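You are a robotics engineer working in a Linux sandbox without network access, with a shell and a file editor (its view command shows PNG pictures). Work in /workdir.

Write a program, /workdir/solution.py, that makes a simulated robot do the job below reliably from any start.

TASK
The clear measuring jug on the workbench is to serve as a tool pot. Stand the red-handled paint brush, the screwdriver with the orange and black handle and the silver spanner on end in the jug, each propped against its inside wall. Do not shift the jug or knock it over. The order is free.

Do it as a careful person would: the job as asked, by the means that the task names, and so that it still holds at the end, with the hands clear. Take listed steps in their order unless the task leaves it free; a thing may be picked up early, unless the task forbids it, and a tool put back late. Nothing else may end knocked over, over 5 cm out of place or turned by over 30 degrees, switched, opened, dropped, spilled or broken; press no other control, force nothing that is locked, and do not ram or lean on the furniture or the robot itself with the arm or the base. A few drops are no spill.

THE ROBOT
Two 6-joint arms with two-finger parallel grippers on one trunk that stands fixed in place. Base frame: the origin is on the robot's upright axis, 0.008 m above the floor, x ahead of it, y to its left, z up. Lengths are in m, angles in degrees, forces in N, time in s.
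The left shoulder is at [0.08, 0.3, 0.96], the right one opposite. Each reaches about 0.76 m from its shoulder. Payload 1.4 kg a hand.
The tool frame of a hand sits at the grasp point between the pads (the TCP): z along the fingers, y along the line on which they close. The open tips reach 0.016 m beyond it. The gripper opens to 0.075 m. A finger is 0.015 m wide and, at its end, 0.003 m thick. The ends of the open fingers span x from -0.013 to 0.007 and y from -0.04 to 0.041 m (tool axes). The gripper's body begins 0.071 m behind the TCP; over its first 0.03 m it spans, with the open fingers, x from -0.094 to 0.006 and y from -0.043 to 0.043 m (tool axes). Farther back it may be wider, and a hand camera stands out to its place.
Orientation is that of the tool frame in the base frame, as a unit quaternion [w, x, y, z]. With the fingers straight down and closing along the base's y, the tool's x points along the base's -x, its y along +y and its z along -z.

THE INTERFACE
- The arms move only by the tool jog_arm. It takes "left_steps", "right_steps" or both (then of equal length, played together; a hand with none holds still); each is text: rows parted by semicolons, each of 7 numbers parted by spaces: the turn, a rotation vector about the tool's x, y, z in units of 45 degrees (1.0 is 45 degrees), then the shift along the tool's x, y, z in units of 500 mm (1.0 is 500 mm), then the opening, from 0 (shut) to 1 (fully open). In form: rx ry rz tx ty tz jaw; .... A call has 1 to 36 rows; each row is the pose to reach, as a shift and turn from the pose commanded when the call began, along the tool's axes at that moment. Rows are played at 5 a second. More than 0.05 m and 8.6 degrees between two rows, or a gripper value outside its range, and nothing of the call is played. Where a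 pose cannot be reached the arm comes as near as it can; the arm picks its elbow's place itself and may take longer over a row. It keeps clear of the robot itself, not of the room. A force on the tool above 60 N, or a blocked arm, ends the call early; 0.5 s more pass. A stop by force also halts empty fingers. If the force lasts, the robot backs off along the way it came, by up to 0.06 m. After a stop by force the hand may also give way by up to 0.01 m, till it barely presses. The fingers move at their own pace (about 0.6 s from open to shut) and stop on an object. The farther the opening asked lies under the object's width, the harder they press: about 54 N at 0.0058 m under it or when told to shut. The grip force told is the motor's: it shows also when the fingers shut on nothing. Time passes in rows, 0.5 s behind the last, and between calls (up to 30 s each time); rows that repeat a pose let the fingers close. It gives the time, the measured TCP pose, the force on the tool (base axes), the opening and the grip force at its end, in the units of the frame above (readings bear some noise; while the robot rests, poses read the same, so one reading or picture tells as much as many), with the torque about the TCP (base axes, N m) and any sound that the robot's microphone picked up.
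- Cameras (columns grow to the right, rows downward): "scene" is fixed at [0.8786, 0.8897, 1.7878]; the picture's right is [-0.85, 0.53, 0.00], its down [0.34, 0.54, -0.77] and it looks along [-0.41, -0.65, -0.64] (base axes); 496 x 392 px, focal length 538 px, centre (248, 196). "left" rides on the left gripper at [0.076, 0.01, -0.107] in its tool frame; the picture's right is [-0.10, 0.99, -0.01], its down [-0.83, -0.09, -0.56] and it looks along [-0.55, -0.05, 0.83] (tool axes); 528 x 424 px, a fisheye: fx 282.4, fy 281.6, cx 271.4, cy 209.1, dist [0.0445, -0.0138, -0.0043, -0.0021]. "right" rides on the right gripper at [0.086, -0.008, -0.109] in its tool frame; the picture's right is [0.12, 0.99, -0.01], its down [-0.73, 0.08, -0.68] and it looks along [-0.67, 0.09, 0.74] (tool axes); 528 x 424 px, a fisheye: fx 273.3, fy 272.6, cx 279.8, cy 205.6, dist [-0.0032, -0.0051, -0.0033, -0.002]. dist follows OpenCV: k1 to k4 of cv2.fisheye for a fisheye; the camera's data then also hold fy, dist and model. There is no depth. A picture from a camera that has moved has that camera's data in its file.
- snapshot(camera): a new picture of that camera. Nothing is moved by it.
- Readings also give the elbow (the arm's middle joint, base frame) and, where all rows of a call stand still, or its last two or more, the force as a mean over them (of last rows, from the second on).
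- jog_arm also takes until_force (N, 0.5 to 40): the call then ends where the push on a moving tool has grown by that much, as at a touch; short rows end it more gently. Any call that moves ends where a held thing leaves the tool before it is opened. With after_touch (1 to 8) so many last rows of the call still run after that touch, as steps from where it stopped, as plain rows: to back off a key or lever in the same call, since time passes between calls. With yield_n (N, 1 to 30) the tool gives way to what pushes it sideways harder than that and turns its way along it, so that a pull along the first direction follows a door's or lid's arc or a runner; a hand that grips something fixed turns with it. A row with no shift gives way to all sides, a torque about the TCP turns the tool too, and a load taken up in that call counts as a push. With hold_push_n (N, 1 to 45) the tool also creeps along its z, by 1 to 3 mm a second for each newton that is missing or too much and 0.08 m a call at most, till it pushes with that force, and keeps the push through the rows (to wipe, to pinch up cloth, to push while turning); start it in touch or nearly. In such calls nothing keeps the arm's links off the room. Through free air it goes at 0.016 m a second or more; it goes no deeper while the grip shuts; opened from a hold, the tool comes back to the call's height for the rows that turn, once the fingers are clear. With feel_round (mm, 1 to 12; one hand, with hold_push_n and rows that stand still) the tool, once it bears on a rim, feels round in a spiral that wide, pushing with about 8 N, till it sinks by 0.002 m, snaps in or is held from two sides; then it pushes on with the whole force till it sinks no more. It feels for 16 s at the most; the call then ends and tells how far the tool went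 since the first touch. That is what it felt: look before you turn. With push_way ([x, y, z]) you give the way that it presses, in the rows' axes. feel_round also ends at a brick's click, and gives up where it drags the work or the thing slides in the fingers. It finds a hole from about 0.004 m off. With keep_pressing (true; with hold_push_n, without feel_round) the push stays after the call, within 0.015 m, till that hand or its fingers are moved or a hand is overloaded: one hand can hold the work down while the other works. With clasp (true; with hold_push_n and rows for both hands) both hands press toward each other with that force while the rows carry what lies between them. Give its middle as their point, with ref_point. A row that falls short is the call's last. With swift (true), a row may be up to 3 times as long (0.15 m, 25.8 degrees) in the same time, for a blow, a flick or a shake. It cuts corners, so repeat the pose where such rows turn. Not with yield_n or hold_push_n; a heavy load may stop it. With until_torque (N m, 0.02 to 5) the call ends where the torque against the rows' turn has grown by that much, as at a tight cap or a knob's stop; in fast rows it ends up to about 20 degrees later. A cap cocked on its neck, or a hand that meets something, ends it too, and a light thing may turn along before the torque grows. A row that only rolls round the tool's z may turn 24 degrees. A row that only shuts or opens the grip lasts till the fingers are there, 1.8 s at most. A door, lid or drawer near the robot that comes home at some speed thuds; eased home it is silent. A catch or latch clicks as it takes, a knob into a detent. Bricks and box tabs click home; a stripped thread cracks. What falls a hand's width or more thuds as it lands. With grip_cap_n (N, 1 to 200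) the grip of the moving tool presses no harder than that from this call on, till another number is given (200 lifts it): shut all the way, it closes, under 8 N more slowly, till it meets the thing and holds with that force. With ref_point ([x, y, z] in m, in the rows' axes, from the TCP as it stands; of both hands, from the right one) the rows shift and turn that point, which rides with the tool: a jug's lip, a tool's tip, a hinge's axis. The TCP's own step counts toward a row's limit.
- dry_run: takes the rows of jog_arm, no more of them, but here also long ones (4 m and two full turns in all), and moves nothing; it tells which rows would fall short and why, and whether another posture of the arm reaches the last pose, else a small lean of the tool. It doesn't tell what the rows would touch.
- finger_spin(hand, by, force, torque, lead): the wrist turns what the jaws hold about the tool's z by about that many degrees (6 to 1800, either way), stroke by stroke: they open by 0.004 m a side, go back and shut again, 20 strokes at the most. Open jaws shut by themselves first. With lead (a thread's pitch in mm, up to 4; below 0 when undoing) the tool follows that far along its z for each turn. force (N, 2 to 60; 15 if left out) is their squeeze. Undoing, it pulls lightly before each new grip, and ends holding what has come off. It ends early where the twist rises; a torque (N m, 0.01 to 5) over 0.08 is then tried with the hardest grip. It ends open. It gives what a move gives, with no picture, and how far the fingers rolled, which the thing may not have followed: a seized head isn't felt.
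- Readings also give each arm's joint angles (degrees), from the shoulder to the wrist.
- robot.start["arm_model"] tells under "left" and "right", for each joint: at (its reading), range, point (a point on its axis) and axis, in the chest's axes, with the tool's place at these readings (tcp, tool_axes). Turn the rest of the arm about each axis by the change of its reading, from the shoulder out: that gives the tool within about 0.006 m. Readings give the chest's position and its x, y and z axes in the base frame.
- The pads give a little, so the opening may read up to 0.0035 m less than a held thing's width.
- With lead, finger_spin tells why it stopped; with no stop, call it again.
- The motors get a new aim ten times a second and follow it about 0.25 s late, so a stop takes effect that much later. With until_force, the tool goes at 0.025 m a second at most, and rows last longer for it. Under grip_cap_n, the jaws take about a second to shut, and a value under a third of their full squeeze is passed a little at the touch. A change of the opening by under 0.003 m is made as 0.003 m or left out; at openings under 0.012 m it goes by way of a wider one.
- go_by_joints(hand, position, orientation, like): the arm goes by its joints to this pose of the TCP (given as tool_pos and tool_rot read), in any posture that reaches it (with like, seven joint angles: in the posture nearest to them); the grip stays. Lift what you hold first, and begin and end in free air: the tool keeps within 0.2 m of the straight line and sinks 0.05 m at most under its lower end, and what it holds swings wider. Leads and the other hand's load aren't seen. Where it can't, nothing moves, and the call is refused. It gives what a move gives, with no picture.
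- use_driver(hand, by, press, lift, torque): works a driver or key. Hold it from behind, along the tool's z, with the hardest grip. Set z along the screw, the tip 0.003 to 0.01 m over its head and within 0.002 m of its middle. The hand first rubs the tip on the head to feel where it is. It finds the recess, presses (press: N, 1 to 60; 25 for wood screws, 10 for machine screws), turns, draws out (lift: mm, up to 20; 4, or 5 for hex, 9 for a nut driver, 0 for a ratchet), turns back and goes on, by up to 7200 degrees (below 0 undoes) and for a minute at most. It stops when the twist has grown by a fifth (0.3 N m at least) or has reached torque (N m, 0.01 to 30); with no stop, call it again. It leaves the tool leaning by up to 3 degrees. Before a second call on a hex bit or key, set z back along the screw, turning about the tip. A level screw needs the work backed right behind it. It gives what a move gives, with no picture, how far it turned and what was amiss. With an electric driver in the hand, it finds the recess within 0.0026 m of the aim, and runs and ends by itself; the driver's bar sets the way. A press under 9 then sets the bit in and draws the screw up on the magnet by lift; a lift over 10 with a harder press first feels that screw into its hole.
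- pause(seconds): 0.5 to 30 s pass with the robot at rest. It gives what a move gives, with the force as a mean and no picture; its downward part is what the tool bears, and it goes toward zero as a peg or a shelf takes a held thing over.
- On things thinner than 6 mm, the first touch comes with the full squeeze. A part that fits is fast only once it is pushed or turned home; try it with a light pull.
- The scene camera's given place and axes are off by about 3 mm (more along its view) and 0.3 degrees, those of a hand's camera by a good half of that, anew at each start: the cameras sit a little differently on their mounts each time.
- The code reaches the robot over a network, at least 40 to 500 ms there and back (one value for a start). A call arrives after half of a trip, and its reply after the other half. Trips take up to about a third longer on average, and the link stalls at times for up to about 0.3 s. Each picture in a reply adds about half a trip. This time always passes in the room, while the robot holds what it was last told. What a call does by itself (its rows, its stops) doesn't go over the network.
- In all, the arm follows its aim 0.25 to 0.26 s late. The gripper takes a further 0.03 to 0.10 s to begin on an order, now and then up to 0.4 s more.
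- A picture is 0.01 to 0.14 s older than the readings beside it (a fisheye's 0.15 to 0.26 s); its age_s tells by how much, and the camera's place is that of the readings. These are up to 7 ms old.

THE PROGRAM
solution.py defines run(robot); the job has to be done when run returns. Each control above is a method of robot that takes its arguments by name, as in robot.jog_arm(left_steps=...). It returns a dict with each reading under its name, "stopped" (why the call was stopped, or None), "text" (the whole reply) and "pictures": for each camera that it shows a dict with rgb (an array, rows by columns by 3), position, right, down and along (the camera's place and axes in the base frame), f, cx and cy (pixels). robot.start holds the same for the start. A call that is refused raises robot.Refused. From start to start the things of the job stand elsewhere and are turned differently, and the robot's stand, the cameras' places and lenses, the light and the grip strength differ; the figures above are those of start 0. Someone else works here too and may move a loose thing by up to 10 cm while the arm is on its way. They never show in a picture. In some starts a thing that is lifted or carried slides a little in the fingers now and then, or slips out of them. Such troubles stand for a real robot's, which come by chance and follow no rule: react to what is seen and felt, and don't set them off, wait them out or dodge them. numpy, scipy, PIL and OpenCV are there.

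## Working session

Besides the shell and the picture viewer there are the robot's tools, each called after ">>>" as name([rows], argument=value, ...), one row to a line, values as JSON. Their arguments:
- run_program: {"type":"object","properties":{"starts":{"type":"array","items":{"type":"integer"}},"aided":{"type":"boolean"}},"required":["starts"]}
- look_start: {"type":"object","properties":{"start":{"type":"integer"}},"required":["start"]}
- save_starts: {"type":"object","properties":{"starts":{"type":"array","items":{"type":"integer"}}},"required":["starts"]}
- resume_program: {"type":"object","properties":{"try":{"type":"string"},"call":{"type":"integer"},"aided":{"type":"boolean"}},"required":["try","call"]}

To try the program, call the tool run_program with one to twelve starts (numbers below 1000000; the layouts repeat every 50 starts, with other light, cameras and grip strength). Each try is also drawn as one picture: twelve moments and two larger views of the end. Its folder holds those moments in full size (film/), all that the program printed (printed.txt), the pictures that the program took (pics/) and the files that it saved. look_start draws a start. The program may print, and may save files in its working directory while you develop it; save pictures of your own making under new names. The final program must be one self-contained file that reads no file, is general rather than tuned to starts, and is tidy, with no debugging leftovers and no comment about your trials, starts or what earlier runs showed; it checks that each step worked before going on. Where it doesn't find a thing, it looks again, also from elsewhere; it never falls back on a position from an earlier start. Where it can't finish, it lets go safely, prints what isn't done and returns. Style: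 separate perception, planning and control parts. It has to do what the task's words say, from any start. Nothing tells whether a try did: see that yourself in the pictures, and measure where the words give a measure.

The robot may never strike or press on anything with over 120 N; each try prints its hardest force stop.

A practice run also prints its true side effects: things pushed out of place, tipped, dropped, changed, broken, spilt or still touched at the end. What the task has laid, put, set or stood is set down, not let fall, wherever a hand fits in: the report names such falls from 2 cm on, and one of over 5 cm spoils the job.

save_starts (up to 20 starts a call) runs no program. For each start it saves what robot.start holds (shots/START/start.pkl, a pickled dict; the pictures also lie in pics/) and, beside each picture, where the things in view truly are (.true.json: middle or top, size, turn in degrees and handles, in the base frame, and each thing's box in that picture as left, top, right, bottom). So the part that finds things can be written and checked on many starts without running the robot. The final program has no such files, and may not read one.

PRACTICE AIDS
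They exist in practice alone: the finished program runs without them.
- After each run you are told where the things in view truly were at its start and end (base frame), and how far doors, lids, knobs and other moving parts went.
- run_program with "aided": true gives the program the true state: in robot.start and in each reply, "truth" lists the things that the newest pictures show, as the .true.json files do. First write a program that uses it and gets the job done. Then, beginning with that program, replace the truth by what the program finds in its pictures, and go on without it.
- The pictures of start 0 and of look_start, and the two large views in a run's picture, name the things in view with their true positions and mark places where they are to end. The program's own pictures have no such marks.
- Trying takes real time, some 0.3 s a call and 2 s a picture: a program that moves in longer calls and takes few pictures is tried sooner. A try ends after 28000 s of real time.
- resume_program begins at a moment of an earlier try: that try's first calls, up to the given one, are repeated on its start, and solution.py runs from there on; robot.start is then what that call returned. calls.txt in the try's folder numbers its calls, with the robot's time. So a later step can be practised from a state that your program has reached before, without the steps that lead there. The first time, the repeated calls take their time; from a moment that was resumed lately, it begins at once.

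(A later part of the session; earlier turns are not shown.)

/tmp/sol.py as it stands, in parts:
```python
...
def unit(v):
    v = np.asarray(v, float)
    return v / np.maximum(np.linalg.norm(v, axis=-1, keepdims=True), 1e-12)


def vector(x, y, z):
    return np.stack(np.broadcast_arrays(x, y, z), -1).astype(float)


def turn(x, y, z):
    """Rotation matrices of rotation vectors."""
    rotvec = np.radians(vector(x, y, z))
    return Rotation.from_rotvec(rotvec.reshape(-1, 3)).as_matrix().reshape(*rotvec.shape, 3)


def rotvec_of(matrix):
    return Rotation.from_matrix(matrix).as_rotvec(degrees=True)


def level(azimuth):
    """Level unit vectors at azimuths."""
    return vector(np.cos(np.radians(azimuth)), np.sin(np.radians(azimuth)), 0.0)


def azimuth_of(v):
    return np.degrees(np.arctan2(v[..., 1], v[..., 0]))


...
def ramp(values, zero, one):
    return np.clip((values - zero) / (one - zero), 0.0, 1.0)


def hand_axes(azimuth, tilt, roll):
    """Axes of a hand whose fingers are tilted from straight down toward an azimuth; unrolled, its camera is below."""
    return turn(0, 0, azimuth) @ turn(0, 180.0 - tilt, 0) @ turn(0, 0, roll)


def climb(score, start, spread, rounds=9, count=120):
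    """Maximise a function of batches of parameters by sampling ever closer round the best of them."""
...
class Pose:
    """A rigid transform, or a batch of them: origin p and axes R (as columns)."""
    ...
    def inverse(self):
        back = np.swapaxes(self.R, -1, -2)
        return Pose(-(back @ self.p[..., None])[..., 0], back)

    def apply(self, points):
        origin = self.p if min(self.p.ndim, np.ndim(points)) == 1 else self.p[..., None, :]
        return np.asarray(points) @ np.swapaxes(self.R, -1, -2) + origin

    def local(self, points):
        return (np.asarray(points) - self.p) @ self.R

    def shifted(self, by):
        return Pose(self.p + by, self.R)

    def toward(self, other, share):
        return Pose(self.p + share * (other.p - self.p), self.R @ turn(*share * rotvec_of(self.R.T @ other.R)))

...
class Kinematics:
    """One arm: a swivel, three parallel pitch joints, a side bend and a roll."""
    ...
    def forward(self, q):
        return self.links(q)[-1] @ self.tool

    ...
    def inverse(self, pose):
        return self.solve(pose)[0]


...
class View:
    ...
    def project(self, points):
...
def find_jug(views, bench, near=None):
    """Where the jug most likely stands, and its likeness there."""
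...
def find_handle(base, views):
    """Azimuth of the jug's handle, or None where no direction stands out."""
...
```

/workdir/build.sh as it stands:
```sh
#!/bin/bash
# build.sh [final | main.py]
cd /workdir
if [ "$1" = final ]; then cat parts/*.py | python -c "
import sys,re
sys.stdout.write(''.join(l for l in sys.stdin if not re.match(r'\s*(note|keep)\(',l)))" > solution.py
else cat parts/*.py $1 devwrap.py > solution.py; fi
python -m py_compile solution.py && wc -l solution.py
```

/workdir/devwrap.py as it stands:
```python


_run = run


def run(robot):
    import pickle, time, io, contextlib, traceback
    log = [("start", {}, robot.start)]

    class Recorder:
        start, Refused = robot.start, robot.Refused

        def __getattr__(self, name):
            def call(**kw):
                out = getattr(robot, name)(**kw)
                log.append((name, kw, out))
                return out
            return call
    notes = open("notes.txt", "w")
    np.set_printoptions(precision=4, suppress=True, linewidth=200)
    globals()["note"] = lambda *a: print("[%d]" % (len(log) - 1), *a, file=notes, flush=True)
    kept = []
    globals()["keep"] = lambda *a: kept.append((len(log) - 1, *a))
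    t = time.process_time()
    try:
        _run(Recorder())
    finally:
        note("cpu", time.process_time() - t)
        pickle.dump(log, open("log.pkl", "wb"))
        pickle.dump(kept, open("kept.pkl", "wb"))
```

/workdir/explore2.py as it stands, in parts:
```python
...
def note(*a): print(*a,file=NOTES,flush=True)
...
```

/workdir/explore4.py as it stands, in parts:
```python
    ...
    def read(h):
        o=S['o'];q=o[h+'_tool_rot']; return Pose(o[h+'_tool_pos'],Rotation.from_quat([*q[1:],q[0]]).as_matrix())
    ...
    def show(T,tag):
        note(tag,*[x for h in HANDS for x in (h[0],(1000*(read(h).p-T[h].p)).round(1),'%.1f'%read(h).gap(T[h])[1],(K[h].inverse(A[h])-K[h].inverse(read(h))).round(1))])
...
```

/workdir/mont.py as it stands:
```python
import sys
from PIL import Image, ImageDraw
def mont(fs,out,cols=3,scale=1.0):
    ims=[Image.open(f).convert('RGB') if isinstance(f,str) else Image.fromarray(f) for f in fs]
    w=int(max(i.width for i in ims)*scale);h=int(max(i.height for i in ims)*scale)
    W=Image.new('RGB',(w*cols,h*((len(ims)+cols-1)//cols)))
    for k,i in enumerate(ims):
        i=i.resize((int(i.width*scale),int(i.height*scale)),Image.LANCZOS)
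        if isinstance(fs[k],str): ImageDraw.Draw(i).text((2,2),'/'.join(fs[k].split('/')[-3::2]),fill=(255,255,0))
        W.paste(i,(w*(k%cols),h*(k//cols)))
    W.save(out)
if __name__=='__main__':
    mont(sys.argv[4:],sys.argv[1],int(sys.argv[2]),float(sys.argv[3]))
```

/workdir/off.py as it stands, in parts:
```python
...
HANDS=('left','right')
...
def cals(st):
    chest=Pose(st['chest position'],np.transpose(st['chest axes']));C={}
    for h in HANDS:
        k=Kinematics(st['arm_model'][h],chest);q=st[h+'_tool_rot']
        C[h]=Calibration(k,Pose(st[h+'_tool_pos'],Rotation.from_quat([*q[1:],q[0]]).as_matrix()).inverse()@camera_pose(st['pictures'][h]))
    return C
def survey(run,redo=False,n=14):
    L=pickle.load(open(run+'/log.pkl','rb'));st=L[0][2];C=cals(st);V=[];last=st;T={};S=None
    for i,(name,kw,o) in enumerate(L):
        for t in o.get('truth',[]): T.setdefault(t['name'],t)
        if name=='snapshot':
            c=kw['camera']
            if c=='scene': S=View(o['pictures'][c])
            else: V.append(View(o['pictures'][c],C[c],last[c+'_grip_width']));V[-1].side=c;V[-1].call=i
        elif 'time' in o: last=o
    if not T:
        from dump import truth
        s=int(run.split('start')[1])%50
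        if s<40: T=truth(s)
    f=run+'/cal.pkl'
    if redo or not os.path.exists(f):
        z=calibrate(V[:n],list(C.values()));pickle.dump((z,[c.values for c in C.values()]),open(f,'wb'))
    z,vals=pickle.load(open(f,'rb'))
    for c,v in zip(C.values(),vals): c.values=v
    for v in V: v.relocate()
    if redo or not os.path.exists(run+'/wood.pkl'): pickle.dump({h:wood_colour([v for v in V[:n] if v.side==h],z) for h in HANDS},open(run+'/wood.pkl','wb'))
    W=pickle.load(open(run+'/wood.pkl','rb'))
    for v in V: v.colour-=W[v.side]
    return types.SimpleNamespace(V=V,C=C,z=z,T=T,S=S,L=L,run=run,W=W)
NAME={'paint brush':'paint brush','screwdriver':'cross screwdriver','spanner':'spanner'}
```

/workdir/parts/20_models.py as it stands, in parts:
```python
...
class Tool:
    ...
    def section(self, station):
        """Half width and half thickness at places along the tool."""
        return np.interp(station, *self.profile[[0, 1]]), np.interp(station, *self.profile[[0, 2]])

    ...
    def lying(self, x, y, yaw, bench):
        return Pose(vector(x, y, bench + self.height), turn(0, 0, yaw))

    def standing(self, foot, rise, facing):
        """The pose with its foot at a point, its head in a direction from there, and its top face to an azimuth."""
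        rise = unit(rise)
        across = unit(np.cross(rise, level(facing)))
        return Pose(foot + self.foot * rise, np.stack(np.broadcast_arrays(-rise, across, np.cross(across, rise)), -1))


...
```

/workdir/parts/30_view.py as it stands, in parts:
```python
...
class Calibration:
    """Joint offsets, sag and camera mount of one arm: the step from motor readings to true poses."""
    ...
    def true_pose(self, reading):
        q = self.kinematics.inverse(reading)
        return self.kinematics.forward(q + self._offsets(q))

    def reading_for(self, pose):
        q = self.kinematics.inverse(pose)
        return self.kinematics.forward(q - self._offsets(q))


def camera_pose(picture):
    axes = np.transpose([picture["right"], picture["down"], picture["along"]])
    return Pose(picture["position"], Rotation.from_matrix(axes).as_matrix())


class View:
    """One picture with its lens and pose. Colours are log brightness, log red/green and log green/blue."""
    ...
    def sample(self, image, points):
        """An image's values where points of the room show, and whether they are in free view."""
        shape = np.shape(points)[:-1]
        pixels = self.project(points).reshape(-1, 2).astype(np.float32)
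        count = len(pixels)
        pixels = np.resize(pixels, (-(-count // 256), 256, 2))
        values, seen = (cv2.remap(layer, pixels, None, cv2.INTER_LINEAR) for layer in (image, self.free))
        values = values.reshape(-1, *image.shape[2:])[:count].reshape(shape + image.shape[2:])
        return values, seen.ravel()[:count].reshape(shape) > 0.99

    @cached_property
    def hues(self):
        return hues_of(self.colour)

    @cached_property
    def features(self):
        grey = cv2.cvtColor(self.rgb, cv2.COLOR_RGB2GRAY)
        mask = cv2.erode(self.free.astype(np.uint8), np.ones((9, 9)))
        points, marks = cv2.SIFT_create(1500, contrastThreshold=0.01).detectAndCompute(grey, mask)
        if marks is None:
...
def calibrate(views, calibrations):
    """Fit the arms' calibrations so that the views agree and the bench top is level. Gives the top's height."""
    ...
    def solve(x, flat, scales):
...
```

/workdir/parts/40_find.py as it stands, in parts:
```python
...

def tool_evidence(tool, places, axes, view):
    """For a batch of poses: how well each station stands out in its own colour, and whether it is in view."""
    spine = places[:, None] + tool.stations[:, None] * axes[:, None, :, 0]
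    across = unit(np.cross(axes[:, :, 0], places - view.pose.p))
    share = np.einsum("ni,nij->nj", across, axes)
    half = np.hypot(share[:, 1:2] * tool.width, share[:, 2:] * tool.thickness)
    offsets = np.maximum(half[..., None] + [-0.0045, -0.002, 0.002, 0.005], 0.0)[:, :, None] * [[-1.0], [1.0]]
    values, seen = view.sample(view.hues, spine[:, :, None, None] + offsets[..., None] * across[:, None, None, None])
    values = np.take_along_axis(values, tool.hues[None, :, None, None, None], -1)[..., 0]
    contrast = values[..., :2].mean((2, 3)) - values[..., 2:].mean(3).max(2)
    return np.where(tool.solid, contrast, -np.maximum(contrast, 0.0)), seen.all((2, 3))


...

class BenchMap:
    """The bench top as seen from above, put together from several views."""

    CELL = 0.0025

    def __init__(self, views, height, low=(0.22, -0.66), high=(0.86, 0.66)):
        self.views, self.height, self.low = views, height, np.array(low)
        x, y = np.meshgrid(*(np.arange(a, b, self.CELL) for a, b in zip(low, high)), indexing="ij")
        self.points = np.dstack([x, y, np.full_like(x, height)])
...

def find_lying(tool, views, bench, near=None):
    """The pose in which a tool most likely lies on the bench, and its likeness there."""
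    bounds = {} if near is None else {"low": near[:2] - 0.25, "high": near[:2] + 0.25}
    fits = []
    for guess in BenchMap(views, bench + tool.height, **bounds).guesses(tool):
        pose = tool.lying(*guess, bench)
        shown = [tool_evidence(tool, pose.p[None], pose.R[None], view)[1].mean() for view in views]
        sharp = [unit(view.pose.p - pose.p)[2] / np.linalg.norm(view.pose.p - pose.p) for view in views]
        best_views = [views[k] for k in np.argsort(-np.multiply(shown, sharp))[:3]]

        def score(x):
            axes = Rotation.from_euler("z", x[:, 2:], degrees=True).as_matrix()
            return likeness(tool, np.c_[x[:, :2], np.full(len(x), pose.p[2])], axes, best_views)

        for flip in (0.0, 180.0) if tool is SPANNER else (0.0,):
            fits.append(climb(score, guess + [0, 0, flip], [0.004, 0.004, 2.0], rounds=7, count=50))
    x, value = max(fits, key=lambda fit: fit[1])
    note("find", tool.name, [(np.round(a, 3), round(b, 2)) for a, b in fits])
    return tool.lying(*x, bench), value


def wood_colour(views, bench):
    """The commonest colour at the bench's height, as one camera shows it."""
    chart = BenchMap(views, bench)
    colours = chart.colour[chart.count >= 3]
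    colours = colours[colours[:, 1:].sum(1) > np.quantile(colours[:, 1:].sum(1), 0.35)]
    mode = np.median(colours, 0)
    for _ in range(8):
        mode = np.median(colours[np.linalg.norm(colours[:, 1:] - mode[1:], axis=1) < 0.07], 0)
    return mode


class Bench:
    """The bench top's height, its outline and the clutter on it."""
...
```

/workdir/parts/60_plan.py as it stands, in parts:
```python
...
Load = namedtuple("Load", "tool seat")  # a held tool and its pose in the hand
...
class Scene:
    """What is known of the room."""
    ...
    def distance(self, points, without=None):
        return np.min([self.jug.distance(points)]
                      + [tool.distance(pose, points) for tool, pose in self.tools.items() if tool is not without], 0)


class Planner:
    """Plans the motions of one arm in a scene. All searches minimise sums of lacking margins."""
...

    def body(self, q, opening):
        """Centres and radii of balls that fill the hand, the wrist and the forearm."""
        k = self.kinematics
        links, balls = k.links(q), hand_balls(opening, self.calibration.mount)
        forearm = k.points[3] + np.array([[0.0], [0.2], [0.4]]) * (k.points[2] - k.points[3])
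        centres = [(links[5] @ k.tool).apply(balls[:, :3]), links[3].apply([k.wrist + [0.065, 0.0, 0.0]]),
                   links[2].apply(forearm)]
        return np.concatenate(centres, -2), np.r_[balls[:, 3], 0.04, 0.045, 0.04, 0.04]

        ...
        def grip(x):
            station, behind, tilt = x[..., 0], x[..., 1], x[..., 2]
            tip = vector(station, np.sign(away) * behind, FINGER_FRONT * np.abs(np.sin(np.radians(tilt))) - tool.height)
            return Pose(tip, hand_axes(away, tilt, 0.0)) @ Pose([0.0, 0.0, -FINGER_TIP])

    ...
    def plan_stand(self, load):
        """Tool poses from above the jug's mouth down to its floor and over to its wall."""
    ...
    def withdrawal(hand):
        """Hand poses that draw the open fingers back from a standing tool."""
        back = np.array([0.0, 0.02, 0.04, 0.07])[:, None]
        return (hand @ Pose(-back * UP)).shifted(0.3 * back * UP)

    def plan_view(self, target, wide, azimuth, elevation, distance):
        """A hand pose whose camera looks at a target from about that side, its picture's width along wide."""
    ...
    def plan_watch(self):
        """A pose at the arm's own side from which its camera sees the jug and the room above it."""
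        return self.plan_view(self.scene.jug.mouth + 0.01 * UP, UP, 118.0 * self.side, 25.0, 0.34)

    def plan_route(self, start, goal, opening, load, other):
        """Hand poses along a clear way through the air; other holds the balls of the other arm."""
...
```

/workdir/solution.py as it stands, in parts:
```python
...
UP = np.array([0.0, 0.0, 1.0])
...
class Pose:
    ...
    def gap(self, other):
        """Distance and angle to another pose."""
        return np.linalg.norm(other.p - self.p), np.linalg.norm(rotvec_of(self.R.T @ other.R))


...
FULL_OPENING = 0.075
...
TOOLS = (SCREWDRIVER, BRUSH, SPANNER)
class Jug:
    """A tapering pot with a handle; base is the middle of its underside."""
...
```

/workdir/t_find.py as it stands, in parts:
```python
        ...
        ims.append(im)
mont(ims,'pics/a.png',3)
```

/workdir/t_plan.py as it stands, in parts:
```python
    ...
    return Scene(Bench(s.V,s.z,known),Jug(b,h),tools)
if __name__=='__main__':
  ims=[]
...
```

```bash
cd /workdir && python - <<'EOF'
s=open('parts/40_find.py').read()
a=s.index("def tool_evidence");b=s.index("class BenchMap")
s=s[:a]+'''def tool_evidence(tool, poses, view):
    """For a batch of poses: how well each station stands out in its own colour, and whether it is in view."""
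    spine = poses.apply(vector(tool.stations, 0.0, 0.0))
    across = unit(np.cross(poses.R[:, :, 0], poses.p - view.pose.p))
    share = np.einsum("ni,nij->nj", across, poses.R)
    half = np.hypot(share[:, 1:2] * tool.width, share[:, 2:] * tool.thickness)
    offsets = np.maximum(half[..., None] + [-0.0045, -0.002, 0.002, 0.005], 0.0)[:, :, None] * [[-1.0], [1.0]]
    values, seen = view.sample(view.hues, spine[:, :, None, None] + offsets[..., None] * across[:, None, None, None])
    values = np.take_along_axis(values, tool.hues[None, :, None, None, None], -1)[..., 0]
    contrast = values[..., :2].mean((2, 3)) - values[..., 2:].mean(3).max(2)
    return np.where(tool.solid, contrast, -np.maximum(contrast, 0.0)), seen.all((2, 3))


def likeness(tool, poses, views):
    """For a batch of poses: the tool's contrast, as a mean over its colours that needs all of them."""
    groups = (tool.hues[:, None] == np.unique(tool.hues)).astype(float)
    total = count = 0.0
    for view in views:
        contrast, seen = tool_evidence(tool, poses, view)
        total, count = total + (contrast * seen) @ groups, count + seen @ groups
    merit, weight = np.arcsinh(5.0 * total / np.maximum(count, 1.0)), count / groups.sum(0)
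    return np.sinh(np.mean(merit * weight, 1) / np.maximum(weight.mean(1), 0.4)) / 5.0


'''+s[b:]
a=s.index("def find_lying");b=s.index("def wood_colour")
s=s[:a]+'''def find_lying(tool, views, bench, expected=None):
    """The pose in which a tool most likely lies on the bench, and its likeness there."""
    bounds = {} if expected is None else {"low": expected.p[:2] - 0.25, "high": expected.p[:2] + 0.25}
    guesses = list(BenchMap(views, bench + tool.height, **bounds).guesses(tool))
    if len(set(tool.hues)) == 1:
        guesses += [guess + [0.0, 0.0, 180.0] for guess in guesses]
    if expected is not None:
        guesses.append(np.r_[expected.p[:2], azimuth_of(expected.R[:, 0])])
    fits = []
    for guess in guesses:
        pose = tool.lying(*guess, bench)
        shown = [tool_evidence(tool, pose[None], view)[1].mean() for view in views]
        sharp = [unit(view.pose.p - pose.p)[2] / np.linalg.norm(view.pose.p - pose.p) for view in views]
        best_views = [views[k] for k in np.argsort(-np.multiply(shown, sharp))[:3]]
        fits.append(climb(lambda x: likeness(tool, tool.lying(*x.T, bench), best_views),
                          guess, [0.004, 0.004, 2.0], 7, 50))
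    x, value = max(fits, key=lambda fit: fit[1])
    note("find", tool.name, x, [round(b, 2) for a, b in fits])
    keep("fit", tool.name, tool.lying(*x, bench).p, tool.lying(*x, bench).R, value, [v.call for v in views])
    return tool.lying(*x, bench), value


def find_held(tool, hand, seat, views):
    """The tool's pose between the fingers, where it may have slid and swung, and its likeness there."""
    def seats(x):
        return Pose(x[..., :3], turn(0.0, x[..., 3], x[..., 4])) @ seat

    def score(x):
        return likeness(tool, hand @ seats(x), views) - 0.01 * np.sum((x / [0.03, 0.002, 0.008, 40.0, 3.0]) ** 2, 1)

    starts = [[slide, 0.0, 0.0, swing, 0.0] for slide in np.arange(-0.03, 0.031, 0.01) for swing in range(-45, 46)]
    x, value = climb(score, starts, [0.005, 0.001, 0.003, 2.0, 1.0], 9, 80)
    note("held", tool.name, x * [1000, 1000, 1000, 1, 1], round(value, 2))
    keep("fit", tool.name, (hand @ seats(x)).p, (hand @ seats(x)).R, value, [v.call for v in views])
    return seats(x), value


def find_standing(tool, jug, views, expected=None):
    """The pose in which a tool most likely stands in the jug, and its likeness there."""
    def poses(x):
        foot = jug.floor + vector(x[..., 0], x[..., 1], x[..., 5])
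        return tool.standing(foot, jug.mouth + vector(x[..., 2], x[..., 3], 0.0) - foot, x[..., 4])

    def score(x):
        beyond = np.maximum(np.hypot(x[:, [0, 2]], x[:, [1, 3]]) - [0.045, 0.056], 0.0)
        return likeness(tool, poses(x), views) - 0.01 * np.sum((np.c_[beyond, x[:, 5]] / 0.005) ** 2, 1)

    feet = [radius * level(a)[:2] for radius, count in ((0.0, 1), (0.012, 6), (0.025, 12), (0.038, 18))
            for a in np.linspace(0.0, 360.0, count, endpoint=False)]
    starts = [[*foot, *(0.054 - tool.height) * level(a)[:2], a, 0.0] for foot in feet for a in range(0, 360, 10)]
    spread = [0.005, 0.005, 0.004, 0.004, 25.0, 0.003]
    fits = [climb(score, starts, spread, 9, 80)]
    if expected is not None:
        foot = expected.apply([tool.foot, 0.0, 0.0]) - jug.floor
        gate = foot + (Jug.HEIGHT - Jug.FLOOR) * expected.R[:, 0] / expected.R[2, 0]
        fits.append(climb(score, [*foot[:2], *gate[:2], azimuth_of(expected.R[:, 2]), 0.0], spread, 9, 80))
    x, value = max(fits, key=lambda fit: fit[1])
    note("standing", tool.name, x.round(3), [round(b, 2) for a, b in fits])
    keep("fit", tool.name, poses(x).p, poses(x).R, value, [v.call for v in views])
    return poses(x), value


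'''+s[b:]
open('parts/40_find.py','w').write(s)
s=open('parts/30_view.py').read()
s=s.replace('''    @cached_property
    def features(self):''','''    def keep_changes(self, earlier):
        """Damp what an earlier picture from the same place already showed."""
        change = self.colour - earlier.colour
        change -= np.median(change[self.free > 0], 0)
        size = np.linalg.norm(cv2.GaussianBlur(change, (0, 0), 0.8) * [1.0, 2.5, 2.5], axis=-1)
        self.hues = self.hues * ramp(size, 0.05, 0.25).astype(np.float32)[..., None]
        return self

    @cached_property
    def features(self):''')
open('parts/30_view.py','w').write(s)
s=open('devwrap.py').read()
s=s.replace('''    t = time.process_time()
''','''    _look = Arm.look

    def look(self):
        view = _look(self)
        view.call = len(log) - 1
        return view
    Arm.look = look
    t = time.process_time()
''')
open('devwrap.py','w').write(s)
EOF
cat > parts/70_control.py <<'EOF'


# =============================================================================
# Control: the arms
# =============================================================================

class Setback(Exception):
    """A step did not work."""


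class Arm:
    """Moves one arm through true poses, keeps track of what it was told, and takes its camera's pictures."""

    BRISK, STEADY, GENTLE = (0.04, 7.5), (0.022, 5.0), (0.008, 2.0)  # the longest shift and turn in one row

    def __init__(self, robot, side):
        start = robot.start
        self.robot, self.side = robot, side
        self._read(start)
        self.aim, self.jaw = self.reading, self.opening
        chest = Pose(start["chest position"], np.transpose(start["chest axes"]))
        self.kinematics = Kinematics(start["arm_model"][side], chest)
        self.calibration = Calibration(self.kinematics, self.reading.inverse() @ camera_pose(start["pictures"][side]))
        self.wood = np.zeros(3, np.float32)

    def _read(self, reply):
        w, *xyz = reply[f"{self.side}_tool_rot"]
        self.reading = Pose(reply[f"{self.side}_tool_pos"], Rotation.from_quat([*xyz, w]).as_matrix())
        self.opening = reply[f"{self.side}_grip_width"]

    @property
    def pose(self):
        return self.calibration.true_pose(self.reading)

    def look(self):
        view = View(self.robot.snapshot(camera=self.side)["pictures"][self.side], self.calibration, self.opening)
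        view.colour -= self.wood
        return view

    def _play(self, aims, **options):
        for first in range(0, len(aims), 36):
            batch = aims[first:first + 36]
            steps = [self.aim.inverse() @ aim for aim in batch]
            jaw = np.clip(self.jaw / FULL_OPENING, 0.0, 1.0)
            rows = [" ".join(f"{v:.6f}" for v in (*rotvec_of(step.R) / 45.0, *step.p / 0.5, jaw)) for step in steps]
            try:
                reply = self.robot.jog_arm(**{f"{self.side}_steps": ";".join(rows)}, **options)
            except self.robot.Refused as refusal:
                raise Setback(f"a move was refused ({refusal})") from None
            self._read(reply)
            short = any("out of reach" in key for key in reply)
            note(self.side, len(batch), self.pose.p, "lag", (1000 * (batch[-1].p - self.reading.p)).round(1), "F", reply[self.side + "_ft_force"], "w", self.opening, reply["stopped"] or "", *[v for k, v in reply.items() if "reach" in k or "sound" in k])
            self.aim = self.reading if short or reply["stopped"] else batch[-1]
            if reply["stopped"]:
                raise Setback(f"the {self.side} arm was stopped ({reply['stopped']})")

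    def follow(self, poses, pace, **options):
        """Go through poses at an even pace."""
        marks = [self.aim] + [self.calibration.reading_for(pose) for pose in poses]
        rows = np.cumsum([0.0] + [np.max(a.gap(b) / pace) + 1e-6 for a, b in zip(marks, marks[1:])])
        places = np.interp(np.linspace(0.0, rows[-1], int(rows[-1]) + 2)[1:-1], rows, np.arange(len(rows)))
        self._play([marks[int(k)].toward(marks[int(k) + 1], k % 1.0) for k in places] + 2 * marks[-1:], **options)

    def swing(self, goal):
        """Go to a pose with all joints turning evenly."""
        k = self.kinematics
        self.follow(k.forward(np.linspace(k.inverse(self.pose), k.inverse(goal), 13)[1:]), self.BRISK)

    def correct(self, goal, share=1.0):
        """Add what is missing to the command, since the soft joints come to rest short of it."""
        k = self.kinematics
        aim = k.forward(k.inverse(self.aim) + share * (k.inverse(goal) - k.inverse(self.pose)))
        self.follow([self.calibration.true_pose(aim)], self.GENTLE)

    def settle(self, goal, within=0.002):
        for _ in range(4):
            if np.all(self.pose.gap(goal) < (within, 400.0 * within)):
                return
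            self.correct(goal, 0.85)

    def touch_down(self, goal):
        """Sink in small steps till the hand stops following, not far below the goal; then ease off."""
        self.settle(goal.shifted(0.006 * UP))
        heights = [self.pose.p[2]]
        while heights[-1] > goal.p[2] - 0.009 and len(heights) < 10:
            self._play([self.aim.shifted(-0.003 * UP)])
            heights.append(self.pose.p[2])
            if len(heights) > 3 and heights[-3] - heights[-1] < 0.0015:
                self._play([self.aim.shifted(0.004 * UP)])
                break
        note("touch", (1000 * (np.array(heights) - goal.p[2])).round(1), "off", (1000 * goal.local(self.pose.p)).round(1))

    def set_jaw(self, opening):
        self.jaw = opening
        self._play(3 * [self.aim])
EOF
cat > parts/80_job.py <<'EOF'


# =============================================================================
# Control: the job
# =============================================================================

class Job:
    STANCES = [  # inward swivel, reach, height over the shoulder, tilt, roll and extra inward turn for looking round
        (0, 0.28, 0.10, 16, 0, 0), (12, 0.40, 0.13, 28, -85, 0), (0, 0.46, 0.10, 30, 0, 0), (-8, 0.37, 0.11, 20, 80, 0),
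        (8, 0.50, 0.15, 42, 100, 0), (12, 0.42, 0.14, 55, 15, 35), (25, 0.36, 0.12, 22, 0, 0)]
    TOOL_LIKENESS, HELD_LIKENESS, STANDING_LIKENESS, JUG_LIKENESS = 0.25, 0.12, 0.08, 0.3
    TRIES = 4

    def __init__(self, robot):
        self.arms = [Arm(robot, side) for side in ("left", "right")]
        self.scene = None
        self.planners, self.loads = {}, {}

    def other(self, arm):
        return self.arms[arm is self.arms[0]]

    # ---- moving about

    @staticmethod
    def stance(arm, swivel, reach, height, tilt, roll, inward):
        pivot, shoulder = arm.kinematics.points[:2]
        side = np.sign(pivot[1])
        place = [*pivot[:2], shoulder[2] + height] + reach * level(-side * swivel)
        return Pose(place, hand_axes(-side * (swivel + inward), tilt, side * roll))

    def travel(self, arm, goal):
        if np.all(arm.pose.gap(goal) < (0.012, 2.0)):
            return
        other, load = self.other(arm), self.loads.get(arm)
        balls = self.planners[other].body(other.kinematics.inverse(other.pose), other.opening)
        room, route = self.planners[arm].plan_route(arm.pose, goal, max(arm.jaw, arm.opening), load, balls)
        if room < 0.002:
            raise Setback("there is no clear way for the arm")
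        arm.follow(route, arm.STEADY if load else arm.BRISK)

    def lift(self, arm):
        arm.follow([self.planners[arm].above(arm.pose, height) for height in (0.025, Planner.HOVER)], arm.GENTLE)

    def watch(self, arm):
        """Take the arm aside, its fingers shut, and picture the jug."""
        arm.jaw = 0.003
        self.travel(arm, self.planners[arm].plan_watch())
        return arm.look()

    # ---- finding things

    def survey(self):
        for arm in self.arms:
            arm.follow([arm.pose.shifted(max(arm.kinematics.points[1, 2] + 0.01 - arm.pose.p[2], 0.0) * UP)], arm.BRISK)
            arm.jaw = 0.003
        views = []
        for change in (np.zeros(6), (-6, 0.0, 0.03, 8, -15, 15)):
            for stance in self.STANCES:
                for arm in self.arms:
                    arm.swing(self.stance(arm, *np.add(stance, change)))
                    views.append(arm.look())
            self.scene = self.read_scene(views)
            if self.scene:
                self.planners = {arm: Planner(arm.calibration, self.scene) for arm in self.arms}
                return
        raise Setback("the bench or the jug was not found")

    def read_scene(self, views):
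        height = calibrate(views, [arm.calibration for arm in self.arms])
        if height is None:
            return None
        for arm in self.arms:
            own = [view for view in views if view.calibration is arm.calibration]
            wood = wood_colour(own, height)
            arm.wood += wood
            for view in own:
                view.colour -= wood
        keep("cal", height, [arm.calibration.values for arm in self.arms], [arm.wood for arm in self.arms])
        base, value = find_jug(views, height)
        if value < self.JUG_LIKENESS:
            return None
        fits = {tool: find_lying(tool, views, height) for tool in TOOLS}
        tools = {tool: pose for tool, (pose, value) in fits.items() if value > self.TOOL_LIKENESS}

        def known(points):
            return np.min([np.linalg.norm(points - base, axis=-1) - 0.08]
                          + [tool.distance(pose, points) - tool.height - 0.012 for tool, pose in tools.items()], 0)

        keep("jug", base)
        return Scene(Bench(views, height, known), Jug(base, find_handle(base, views)), tools)

    def spot(self, tool, views):
        """Note where these views show the tool lying; false where they do not."""
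        pose, value = find_lying(tool, views, self.scene.bench.height, self.scene.tools.get(tool))
        if value > self.TOOL_LIKENESS:
            self.scene.tools[tool] = pose
        return value > self.TOOL_LIKENESS

    def look_over(self, arm, tool):
        """Find a tool again that lies near its last place."""
        planner, place, views = self.planners[arm], self.scene.tools[tool].p, []
        arm.jaw = 0.003
        for offset in (-0.05, 0.05):
            inward = azimuth_of(planner.pivot - place)
            self.travel(arm, planner.plan_view(place + offset * level(inward), level(inward + 90.0), inward, 65.0, 0.33))
            views.append(arm.look())
        if not self.spot(tool, views):
            del self.scene.tools[tool]
            raise Setback("it is no longer where it was")

    def search(self, tool):
        """Look all over the bench for a tool."""
        views = []
        for arm in self.arms:
            for stance in self.STANCES:
                self.travel(arm, self.stance(arm, *stance))
                views.append(arm.look())
            views.append(self.watch(arm))
        if not self.spot(tool, views):
            raise Setback("it was not found")

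    def check_jug(self, views):
        """Follow the jug if it is no longer in its place."""
        jug, height = self.scene.jug, self.scene.bench.height
        base, value = find_jug(views, height, jug.base)
        note("jug moved", (1000 * (base - jug.base)).round(1), value)
        if value > self.JUG_LIKENESS and np.linalg.norm(base - jug.base) > 0.012:
            views = [self.watch(arm) for arm in self.arms if arm not in self.loads]
            base, value = find_jug(views, height, base)
            self.scene.jug = Jug(base, find_handle(base, views))
            for tool in self.scene.stood:
                self.scene.tools[tool] = self.scene.tools[tool].shifted(base - jug.base)

    def inspect(self, views):
        """Measure how the tools stand in the jug."""
        for tool in TOOLS:
            if tool in self.scene.stood or tool not in self.scene.tools:
                pose, value = find_standing(tool, self.scene.jug, views, self.scene.tools.get(tool))
                if value > self.STANDING_LIKENESS and tool in self.scene.stood:
                    self.scene.tools[tool] = pose

    # ---- on the bench

    def choose(self, tool):
        """The arm and the plan for the next step with a lying tool."""
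        place = self.scene.tools[tool].p
        arms = sorted(self.arms, key=lambda arm: np.linalg.norm(place - self.planners[arm].pivot))
        for method in (Planner.plan_take, Planner.plan_shift, Planner.plan_rake):
            for arm in arms:
                cost, plan = method(self.planners[arm], tool)
                note("plan", arm.side, type(plan).__name__, round(cost, 2))
                if cost < Planner.WORKABLE:
                    return arm, plan
        raise Setback("no hand can get at it")

    def approach(self, arm, tool, plan):
        """Bring the open hand over the tool and look again; false where the tool has moved."""
        expected = self.scene.tools[tool] @ plan.grip
        self.travel(self.other(arm), self.planners[self.other(arm)].plan_watch())
        arm.jaw = plan.opening
        self.travel(arm, self.planners[arm].above(expected, Planner.HOVER))
        if self.spot(tool, [arm.look()]) and np.all((self.scene.tools[tool] @ plan.grip).gap(expected) < (0.012, 6.0)):
            return True
        self.scene.tools[tool] = expected @ plan.grip.inverse()
        self.look_over(arm, tool)
        return False

    def lower(self, arm, goal):
        arm.follow([self.planners[arm].above(goal, height) for height in (0.03, 0.012)], arm.GENTLE)
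        arm.touch_down(goal)

    def check_grip(self, arm):
        tool, seat = self.loads[arm]
        width = 2.0 * tool.section(seat.local([0.0, 0.0, 0.01])[0])[0]
        if not 0.5 * width < arm.opening < width + 0.012:
            raise Setback("it is not between the fingers")

    def pick_up(self, arm, tool, plan):
        pose = self.scene.tools[tool]
        goal = pose @ plan.grip
        self.lower(arm, goal)
        arm.set_jaw(0.0)
        along = plan.grip.shifted([pose.local(arm.pose.p)[0] - plan.grip.p[0], 0.0, 0.0])
        self.loads[arm] = Load(tool, along.inverse())
        del self.scene.tools[tool]
        self.check_grip(arm)
        self.lift(arm)
        self.check_grip(arm)

    def lay_down(self, arm, plan):
        goal = plan.goal @ plan.grip
        self.travel(arm, self.planners[arm].above(goal, Planner.HOVER))
        self.check_grip(arm)
        self.lower(arm, goal)
        arm.set_jaw(plan.opening)
        self.scene.tools[self.loads.pop(arm).tool] = plan.goal
        self.lift(arm)

    def rake(self, arm, tool, plan):
        self.lower(arm, self.scene.tools[tool] @ plan.grip)
        end = arm.pose.shifted(plan.pull + 0.001 * UP)
        arm.follow([end, end.shifted(-0.012 * unit(plan.pull))], arm.GENTLE)
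        self.scene.tools[tool] = self.scene.tools[tool].shifted(plan.pull - 0.008 * unit(plan.pull))
        self.lift(arm)
        self.look_over(arm, tool)

    def fetch(self, tool):
        """Get the tool into a hand by its head, first bringing it to where that can be done. Gives the arm."""
        for _ in range(7):
            arm, plan = self.choose(tool)
            if not self.approach(arm, tool, plan):
                continue
            if isinstance(plan, Rake):
                self.rake(arm, tool, plan)
                continue
            self.pick_up(arm, tool, plan)
            if isinstance(plan, Take):
                return arm
            self.lay_down(arm, plan)
        raise Setback("it could not be taken up")

    # ---- at the jug

    def measure_load(self, arm, backdrop):
        """See how the tool sits in the hand. Gives how far that moves its foot."""
        self.check_grip(arm)
        tool, seat = self.loads[arm]
        found, value = find_held(tool, arm.pose, seat, [arm.look(), self.other(arm).look().keep_changes(backdrop)])
        if value < self.HELD_LIKENESS:
            raise Setback("it does not show in the hand")
        self.loads[arm] = Load(tool, found)
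        return np.linalg.norm(found.apply([tool.foot, 0.0, 0.0]) - seat.apply([tool.foot, 0.0, 0.0]))

    def stand(self, arm):
        planner, tool = self.planners[arm], self.loads[arm].tool
        backdrop = self.watch(self.other(arm))
        self.check_jug([backdrop])
        for _ in range(4):
            cost, path = planner.plan_stand(self.loads[arm])
            if cost > Planner.WORKABLE:
                raise Setback("there is no way into the jug as it is held")
            self.travel(arm, path[0] @ self.loads[arm].seat.inverse())
            if self.measure_load(arm, backdrop) < 0.012:
                break
        for stage in (path[:1], path[1:4], path[4:7]):
            hands = stage @ self.loads[arm].seat.inverse()
            arm.follow(hands, arm.GENTLE)
            arm.settle(hands[-1], 0.003)
            if len(stage.p) > 1:
                self.measure_load(arm, backdrop)
        hands = path[7:] @ self.loads[arm].seat.inverse()
        arm.follow(hands.shifted(0.008 * UP), arm.GENTLE)
        arm.touch_down(hands[-1])
        keep("release", tool.name, (arm.pose @ self.loads[arm].seat).p, (arm.pose @ self.loads[arm].seat).R)
        arm.set_jaw(arm.opening + 0.02)
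        self.scene.tools[tool] = arm.pose @ self.loads.pop(arm).seat
        self.scene.stood.add(tool)
        arm.follow(planner.withdrawal(arm.pose)[1:], arm.GENTLE)

    # ---- the whole job

    def recover(self, arm):
        if arm in self.loads:
            del self.loads[arm]
            arm.set_jaw(0.05)
        if arm.pose.p[2] < self.scene.bench.height + 0.05:
            self.lift(arm)

    def run(self):
        self.survey()
        tries = dict.fromkeys(TOOLS, 0)
        while waiting := [tool for tool in TOOLS if tool not in self.scene.stood and tries[tool] < self.TRIES]:
            tool = min(waiting, key=lambda tool: tries[tool] // 2)
            tries[tool] += 1
            try:
                if tool not in self.scene.tools:
                    self.search(tool)
                self.stand(self.fetch(tool))
            except Setback as setback:
                print(f"{tool.name}: {setback}")
                note("SETBACK", tool.name, setback)
                for arm in self.arms:
                    self.recover(arm)
            self.inspect([self.watch(arm) for arm in self.arms])


def run(robot):
    job = Job(robot)
    try:
        job.run()
    except Setback as setback:
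        print(f"Stopped: {setback}")
    missing = [tool.name for tool in TOOLS if not job.scene or tool not in job.scene.stood]
    print(f"Not standing in the jug: {', '.join(missing)}" if missing else "All three tools stand in the jug")
EOF
python - <<'EOF'
s=open('parts/60_plan.py').read()
s=s.replace('''    def body(self, q, opening):''','''    def above(self, hand, height):
        """A hand pose raised, and drawn in as far as the arm's reach demands."""
        hand = hand.shifted(height * UP)
        missing = max(0.003 + 0.15 * height - self.kinematics.solve(hand)[1], 0.0)
        return hand.shifted(1.1 * missing * level(azimuth_of(self.pivot - hand.p)))

    def body(self, q, opening):''')
open('parts/60_plan.py','w').write(s)
EOF
./build.sh
```

```text
1439 solution.py
```

>>> run_program(starts=[4,9], aided=true)

```text
start 4: the program ran to its end; ended at 459 s after 248 calls; force stops 0; side effects: spanner was dropped, not set down; picture: runs/008_start4/film.png
truly, at the start (base frame, m): paint brush middle [0.473, -0.322, 0.872], turned -99.0 degrees; measuring jug middle [0.467, -0.014, 0.936], turned 49.0 degrees; cross screwdriver middle [0.383, -0.22, 0.879], turned 74.0 degrees; spanner middle [0.478, 0.22, 0.868], turned -59.0 degrees; thick screw middle [0.641, 0.256, 0.867], turned -72.0 degrees; thick screw middle [0.689, 0.296, 0.867], turned -93.0 degrees; thick screw middle [0.723, 0.221, 0.867], turned -3.0 degrees; right started screw middle [0.732, 0.4, 0.92], slid to 0.0 (shut 0.0, open 0.022); middle workbench drawer middle [0.697, 0.212, 0.724], slid to 0.0 (shut 0.0, open 0.515); pine block middle [0.615, -0.478, 0.886], turned -135.0 degrees; middle started screw middle [0.74, 0.469, 0.92], slid to 0.0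 (shut 0.0, open 0.022); driver chuck middle [0.761, 0.269, 1.054], turned to 0.0 degrees (shut 0.0, open 360.0); bench battery charger middle [0.758, 0.086, 0.889], turned -88.0 degrees; left started screw middle [0.747, 0.539, 0.92], slid to 0.0 (shut 0.0, open 0.022); driver trigger middle [0.824, 0.244, 1.01], slid to -0.0 (shut 0.0, open 0.007)
truly, at the end (base frame, m): paint brush middle [0.431, -0.056, 0.97], turned 39.0 degrees; measuring jug middle [0.467, -0.014, 0.936], turned 48.0 degrees; cross screwdriver middle [0.485, -0.024, 0.968], turned 180.0 degrees; spanner middle [0.43, -0.024, 0.948], turned 50.0 degrees; steel plate middle [0.637, -0.252, 0.868], turned -48.0 degrees
truly, parts that move: right started screw slides from 0 (shut) to 22 (open) mm: 0 at the start, 0 to 0 on the way, 0 at the end; middle workbench drawer slides from 0 (shut) to 515 (open) mm: 0 at the start, 0 to 0 on the way, 0 at the end; middle started screw slides from 0 (shut) to 22 (open) mm: 0 at the start, 0 to 0 on the way, 0 at the end; driver chuck turns from 0 (shut) to 360 (open) degrees: 0 at the start, 0 to 0 on the way, 0 at the end; left started screw slides from 0 (shut) to 22 (open) mm: 0 at the start, 0 to 0 on the way, 0 at the end; driver trigger slides from 0 (shut) to 7 (open) mm: -0 at the start, -0 to -0 on the way, -0 at the end; driver pack gauge button slides from 0 (shut) to 2 (open) mm: -0 at the start, -0 to -0 on the way, -0 at the end; bench grinder switch turns from -7 (shut) to 7 (open) degrees: -7 at the start, -7 to -7 on the way, -7 at the end
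spanner: it does not show in the hand
spanner: it was not found
spanner: it was not found
spanner: it was not found
Not standing in the jug: spanner

start 9: the program ran to its end; ended at 543 s after 321 calls; force stops 0; side effects: none; picture: runs/008_start9/film.png
truly, at the start (base frame, m): paint brush middle [0.488, -0.234, 0.872], turned 79.0 degrees; measuring jug middle [0.498, 0.01, 0.936], turned 70.0 degrees; cross screwdriver middle [0.336, -0.186, 0.879], turned -98.0 degrees; spanner middle [0.477, 0.245, 0.867], turned 16.0 degrees; pine block middle [0.567, -0.385, 0.885], turned -112.0 degrees; thick screw middle [0.611, 0.262, 0.866], turned 30.0 degrees; thick screw middle [0.605, 0.32, 0.866], turned -133.0 degrees; steel plate middle [0.607, -0.207, 0.867], turned -108.0 degrees; thick screw middle [0.692, 0.273, 0.866], turned -46.0 degrees; right started screw middle [0.677, 0.458, 0.92], slid to 0.0 (shut 0.0, open 0.022); bench battery charger middle [0.705, 0.144, 0.888], turned -87.0 degrees; wire brush middle [0.74, -0.338, 0.883], turned -91.0 degrees; bench charger plug middle [0.66, -0.06, 0.87], turned -90.0 degrees; middle started screw middle [0.683, 0.527, 0.92], slid to 0.0 (shut 0.0, open 0.022); sanding block middle [0.657, 0.033, 0.878], turned -5.0 degrees; driver chuck middle [0.737, 0.343, 1.053], turned to 0.0 degrees (shut 0.0, open 360.0)
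truly, at the end (base frame, m): paint brush middle [0.484, -0.037, 0.965], turned 53.0 degrees; measuring jug middle [0.496, 0.01, 0.936], turned 70.0 degrees; cross screwdriver middle [0.497, -0.009, 0.955], turned 144.0 degrees; spanner middle [0.49, 0.237, 0.867], turned -86.0 degrees; steel plate middle [0.607, -0.207, 0.867], turned -108.0 degrees; thick screw middle [0.611, 0.262, 0.866], turned 30.0 degrees; pine block middle [0.567, -0.385, 0.885], turned -112.0 degrees; bench charger plug middle [0.66, -0.06, 0.87], turned -90.0 degrees; sanding block middle [0.657, 0.033, 0.878], turned -5.0 degrees; bench battery charger middle [0.705, 0.144, 0.888], turned -87.0 degrees; thick screw middle [0.692, 0.273, 0.866], turned -46.0 degrees; driver chuck middle [0.737, 0.343, 1.053], turned to 0.0 degrees (shut 0.0, open 360.0)
truly, parts that move: right started screw slides from 0 (shut) to 22 (open) mm: 0 at the start, 0 to 0 on the way, 0 at the end; middle started screw slides from 0 (shut) to 22 (open) mm: 0 at the start, 0 to 0 on the way, 0 at the end; driver chuck turns from 0 (shut) to 360 (open) degrees: 0 at the start, 0 to 0 on the way, 0 at the end; right workbench drawer slides from 0 (shut) to 515 (open) mm: 0 at the start, 0 to 0 on the way, 0 at the end; driver trigger slides from 0 (shut) to 7 (open) mm: -0 at the start, -0 to -0 on the way, -0 at the end; bench grinder switch turns from -7 (shut) to 7 (open) degrees: -7 at the start, -7 to -7 on the way, -7 at the end; left started screw slides from 0 (shut) to 22 (open) mm: 0 at the start, 0 to 0 on the way, 0 at the end; driver pack gauge button slides from 0 (shut) to 2 (open) mm: -0 at the start, -0 to -0 on the way, -0 at the end
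spanner: it could not be taken up
spanner: it could not be taken up
spanner: it could not be taken up
spanner: it could not be taken up
Not standing in the jug: spanner
```

```bash
cd /workdir && wc -l parts/*; cat > show.py <<'EOF'
# show.py run kind-filter first last : overlays of kept fits on their pictures
from off import *
class Run:
    def __init__(s,run):
        s.run=run;s.L=L=pickle.load(open(run+'/log.pkl','rb'));s.K=pickle.load(open(run+'/kept.pkl','rb'));s.C=cals(L[0][2])
        k=[k for k in s.K if k[1]=='cal'][-1];s.z=k[2];s.W=dict(zip(HANDS,k[4]))
        for c,v in zip(s.C.values(),k[3]): c.values=v
        s.jug=Jug([k for k in s.K if k[1]=='jug'][-1][2])
    def view(s,i):
        c=s.L[i][1]['camera'];last=[o for n,_,o in s.L[:i] if n!='snapshot'][-1]
        v=View(s.L[i][2]['pictures'][c],s.C[c],last[c+'_grip_width']);v.colour-=s.W[c];v.call=i;v.side=c;return v
    def truth(s,i,name):
        for t in s.L[i][2].get('truth',[]):
            if t['name']==NAME.get(name,name): return t
TOOL={t.name:t for t in TOOLS}
def overlay(v,tool,pose,text='',im=None):
    im=cv2.resize(v.rgb,None,fx=2,fy=2,interpolation=cv2.INTER_CUBIC) if im is None else im
    a=unit(np.cross(pose.R[:,0],pose.p-v.pose.p));h=np.hypot(a@pose.R[:,1]*tool.width,a@pose.R[:,2]*tool.thickness)
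    for sg in (-1,1):
        for p in v.project((pose.apply(vector(tool.stations,0,0))+sg*h[:,None]*a)[tool.solid][::2]): cv2.circle(im,tuple((p*2+.5).round().astype(int).tolist()),2,(0,255,255),-1)
    cv2.putText(im,text,(10,40),0,1.3,(255,255,0),2);return im
if __name__=='__main__':
    R=Run(glob.glob('runs/'+sys.argv[1])[-1]);ims=[];calls=eval(sys.argv[2])
    for k in R.K:
        if k[1]=='fit' and k[0] in calls and len(k[6])<5:
            for i in k[6]: ims.append(overlay(R.view(i),TOOL[k[2]],Pose(k[3],k[4]),'%d %s %.2f'%(i,k[2],k[5])))
    mont(ims,'pics/a.png',4,float(sys.argv[3]) if len(sys.argv)>3 else .45)
EOF
grep -v '\] \(left\|right\|route\)' runs/008_start4/notes.txt | head -60 | cut -c1-170
```

```text
  162 parts/10_geometry.py
  120 parts/20_models.py
  207 parts/30_view.py
  194 parts/40_find.py
   73 parts/50_jug.py
  257 parts/60_plan.py
   95 parts/70_control.py
  294 parts/80_job.py
 1402 total
[30] jug [(array([ 0.457, -0.022]), 0.7), (array([0.745, 0.088]), 0.18), (array([0.354, 0.139]), 0.08), (array([0.475, 0.382]), 0.08)]
[30] find screwdriver [ 0.3818 -0.222  74.6675] [0.42, 0.12, 0.03, 0.04]
[30] find paint brush [  0.4732  -0.3207 261.4042] [0.43, 0.02, 0.03, 0.02]
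[30] find spanner [  0.4708   0.2252 300.736 ] [0.45, -0.05, 0.0, -0.14, 0.38, -0.05, 0.0, -0.14]
[30] handle 50.0 0.6610091880515769 0.5434491351798728
[30] plan right Take 0.0
[33] find screwdriver [ 0.3841 -0.2236 73.9036] [0.64, 0.2, 0.04, 0.04, 0.64]
[39] touch [7.6 5.6 4.2 4.2] off [ 0.9  1.3 -4.2]
[42] jug [(array([ 0.458, -0.023]), 0.84), (array([0.401, 0.042]), 0.23), (array([ 0.512, -0.085]), 0.33), (array([0.566, 0.062]), 0.28)]
[42] jug moved [ 1.4 -0.5  0. ] 0.8387938279371995
[42] stand screwdriver [  -0.005    0.       0.001    0.009   -0.001   -0.001    0.027 -141.983] [0. 0. 0. 0. 0. 0. 0. 0. 0. 0.]
[45] held screwdriver [ 2.3488 -1.4367  4.0899 -4.4485 -0.7393] 0.54
[45] stand screwdriver [  -0.006    0.       0.003    0.008    0.003    0.002   -0.068 -141.   ] [0. 0. 0. 0. 0. 0. 0. 0. 0. 0.]
[48] held screwdriver [-1.5265 -0.1677  0.1566  0.1199 -0.251 ] 0.53
[59] held screwdriver [ 4.4821 -0.0087  0.6727  0.8165  0.0853] 0.45
[63] held screwdriver [ 0.3858  0.1086  0.39    3.0536 -0.1061] 0.27
[73] touch [4.7 6.8 5.4 2.8 0.6 0.8 0.7] off [-2.  -0.2  2.5]
[78] standing screwdriver [ 0.005  0.001  0.042  0.002 12.108  0.   ] [0.23, 0.23]
[78] plan right Take 0.0
[80] find paint brush [  0.473   -0.3203 260.4526] [0.14, 0.21, 0.71, 0.15, 0.71]
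[86] touch [6.2 5.3 5.1 5.2] off [ 0.6  0.  -5.3]
[89] jug [(array([ 0.458, -0.021]), 0.85), (array([ 0.483, -0.11 ]), 0.39), (array([ 0.434, -0.14 ]), 0.29), (array([ 0.537, -0.022]), 0.24)]
[89] jug moved [0.8 1.1 0. ] 0.8534165406838442
[89] stand paint brush [  -0.012   -0.006   -0.01    -0.012   -0.038    0.034 -127.232 -128.125] [0.   0.   0.06 0.   0.   0.07 0.02 0.01 0.   0.  ]
[92] held paint brush [ 0.7248 -1.4472  5.193   0.3605 -2.0441] 0.25
[100] held paint brush [11.2692  0.0087  1.3777  1.7401  0.4117] 0.31
[103] held paint brush [29.5364 -0.3608  3.596  -1.1005  0.0262] 0.22
[112] touch [  4.8   5.    3.1   1.7  -2.1  -4.1  -7.7 -11.2] off [11.2  0.1 -1.9]
[117] standing screwdriver [ 0.01  -0.004  0.041  0.002  9.207 -0.001] [0.22, 0.22]
[117] standing paint brush [  0.009  -0.012  -0.037  -0.038 234.644  -0.003] [0.22, 0.17]
[117] plan left Take 0.0
[120] find spanner [  0.4777   0.217  -58.9671] [0.48, 0.43, 0.17, 0.19, 0.53, 0.38, 0.16, 0.28, 0.53]
[126] touch [6.7 3.9 2.7 2.6] off [ 0.4 -0.5 -2.8]
[129] jug [(array([ 0.459, -0.018]), 0.75), (array([0.327, 0.084]), 0.29), (array([0.509, 0.04 ]), 0.29), (array([ 0.439, -0.093]), 0.25)]
[129] jug moved [2.2 4.4 0. ] 0.7505578750219101
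[129] stand spanner [-0.003  0.019 -0.008  0.023 -0.067  0.023 99.15  96.937] [0.   0.   0.03 0.   0.01 0.12 0.   0.05 0.   0.  ]
[133] held spanner [-9.0058  0.6065  2.9838 -0.9032 -0.0347] 0.27
[142] held spanner [-0.8887  0.9366  0.8776  7.1999  0.7564] 0.09
[142] SETBACK spanner it does not show in the hand
[146] standing screwdriver [ 0.011 -0.004  0.042  0.003  7.599 -0.001] [0.22, 0.22]
[146] standing paint brush [   0.008   -0.011   -0.037   -0.041 -123.538   -0.001] [0.18, 0.19]
[146] standing spanner [ -0.01    0.01   -0.047   0.012 148.404  -0.   ] [0.08]
[178] find spanner [  0.7106  -0.2603 139.5055] [-0.05, -0.03, 0.12, -0.09, -0.05, -0.03, 0.06, -0.08]
[178] SETBACK spanner it was not found
[180] standing screwdriver [ 0.01  -0.007  0.041 -0.     5.424 -0.001] [0.22, 0.22]
[180] standing paint brush [   0.007   -0.014   -0.038   -0.045 -124.234   -0.001] [0.12, 0.19]
[180] standing spanner [ -0.009   0.007  -0.048   0.007 142.666   0.   ] [0.07]
[212] find spanner [  0.7136  -0.2635 138.8932] [-0.05, -0.03, -0.1, 0.12, -0.05, -0.04, -0.09, 0.07]
[212] SETBACK spanner it was not found
[214] standing screwdriver [ 0.01  -0.006  0.041  0.001 16.784 -0.001] [0.23, 0.23]
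[214] standing paint brush [   0.007   -0.014   -0.038   -0.044 -124.81    -0.002] [0.16, 0.2]
[214] standing spanner [ -0.008   0.026  -0.047  -0.001 135.854   0.001] [0.1]
[246] find spanner [  0.6344  -0.3147 129.8304] [-0.07, -0.03, 0.11, 0.12, -0.07, -0.03, 0.06, 0.07]
[246] SETBACK spanner it was not found
[248] standing screwdriver [ 0.01  -0.006  0.042 -0.001  5.56  -0.001] [0.23, 0.23]
[248] standing paint brush [   0.007   -0.016   -0.038   -0.044 -123.252   -0.001] [0.11, 0.19]
[248] standing spanner [ -0.008   0.028  -0.047  -0.007 141.921   0.   ] [0.1]
[248] cpu 30.357394683000003
```

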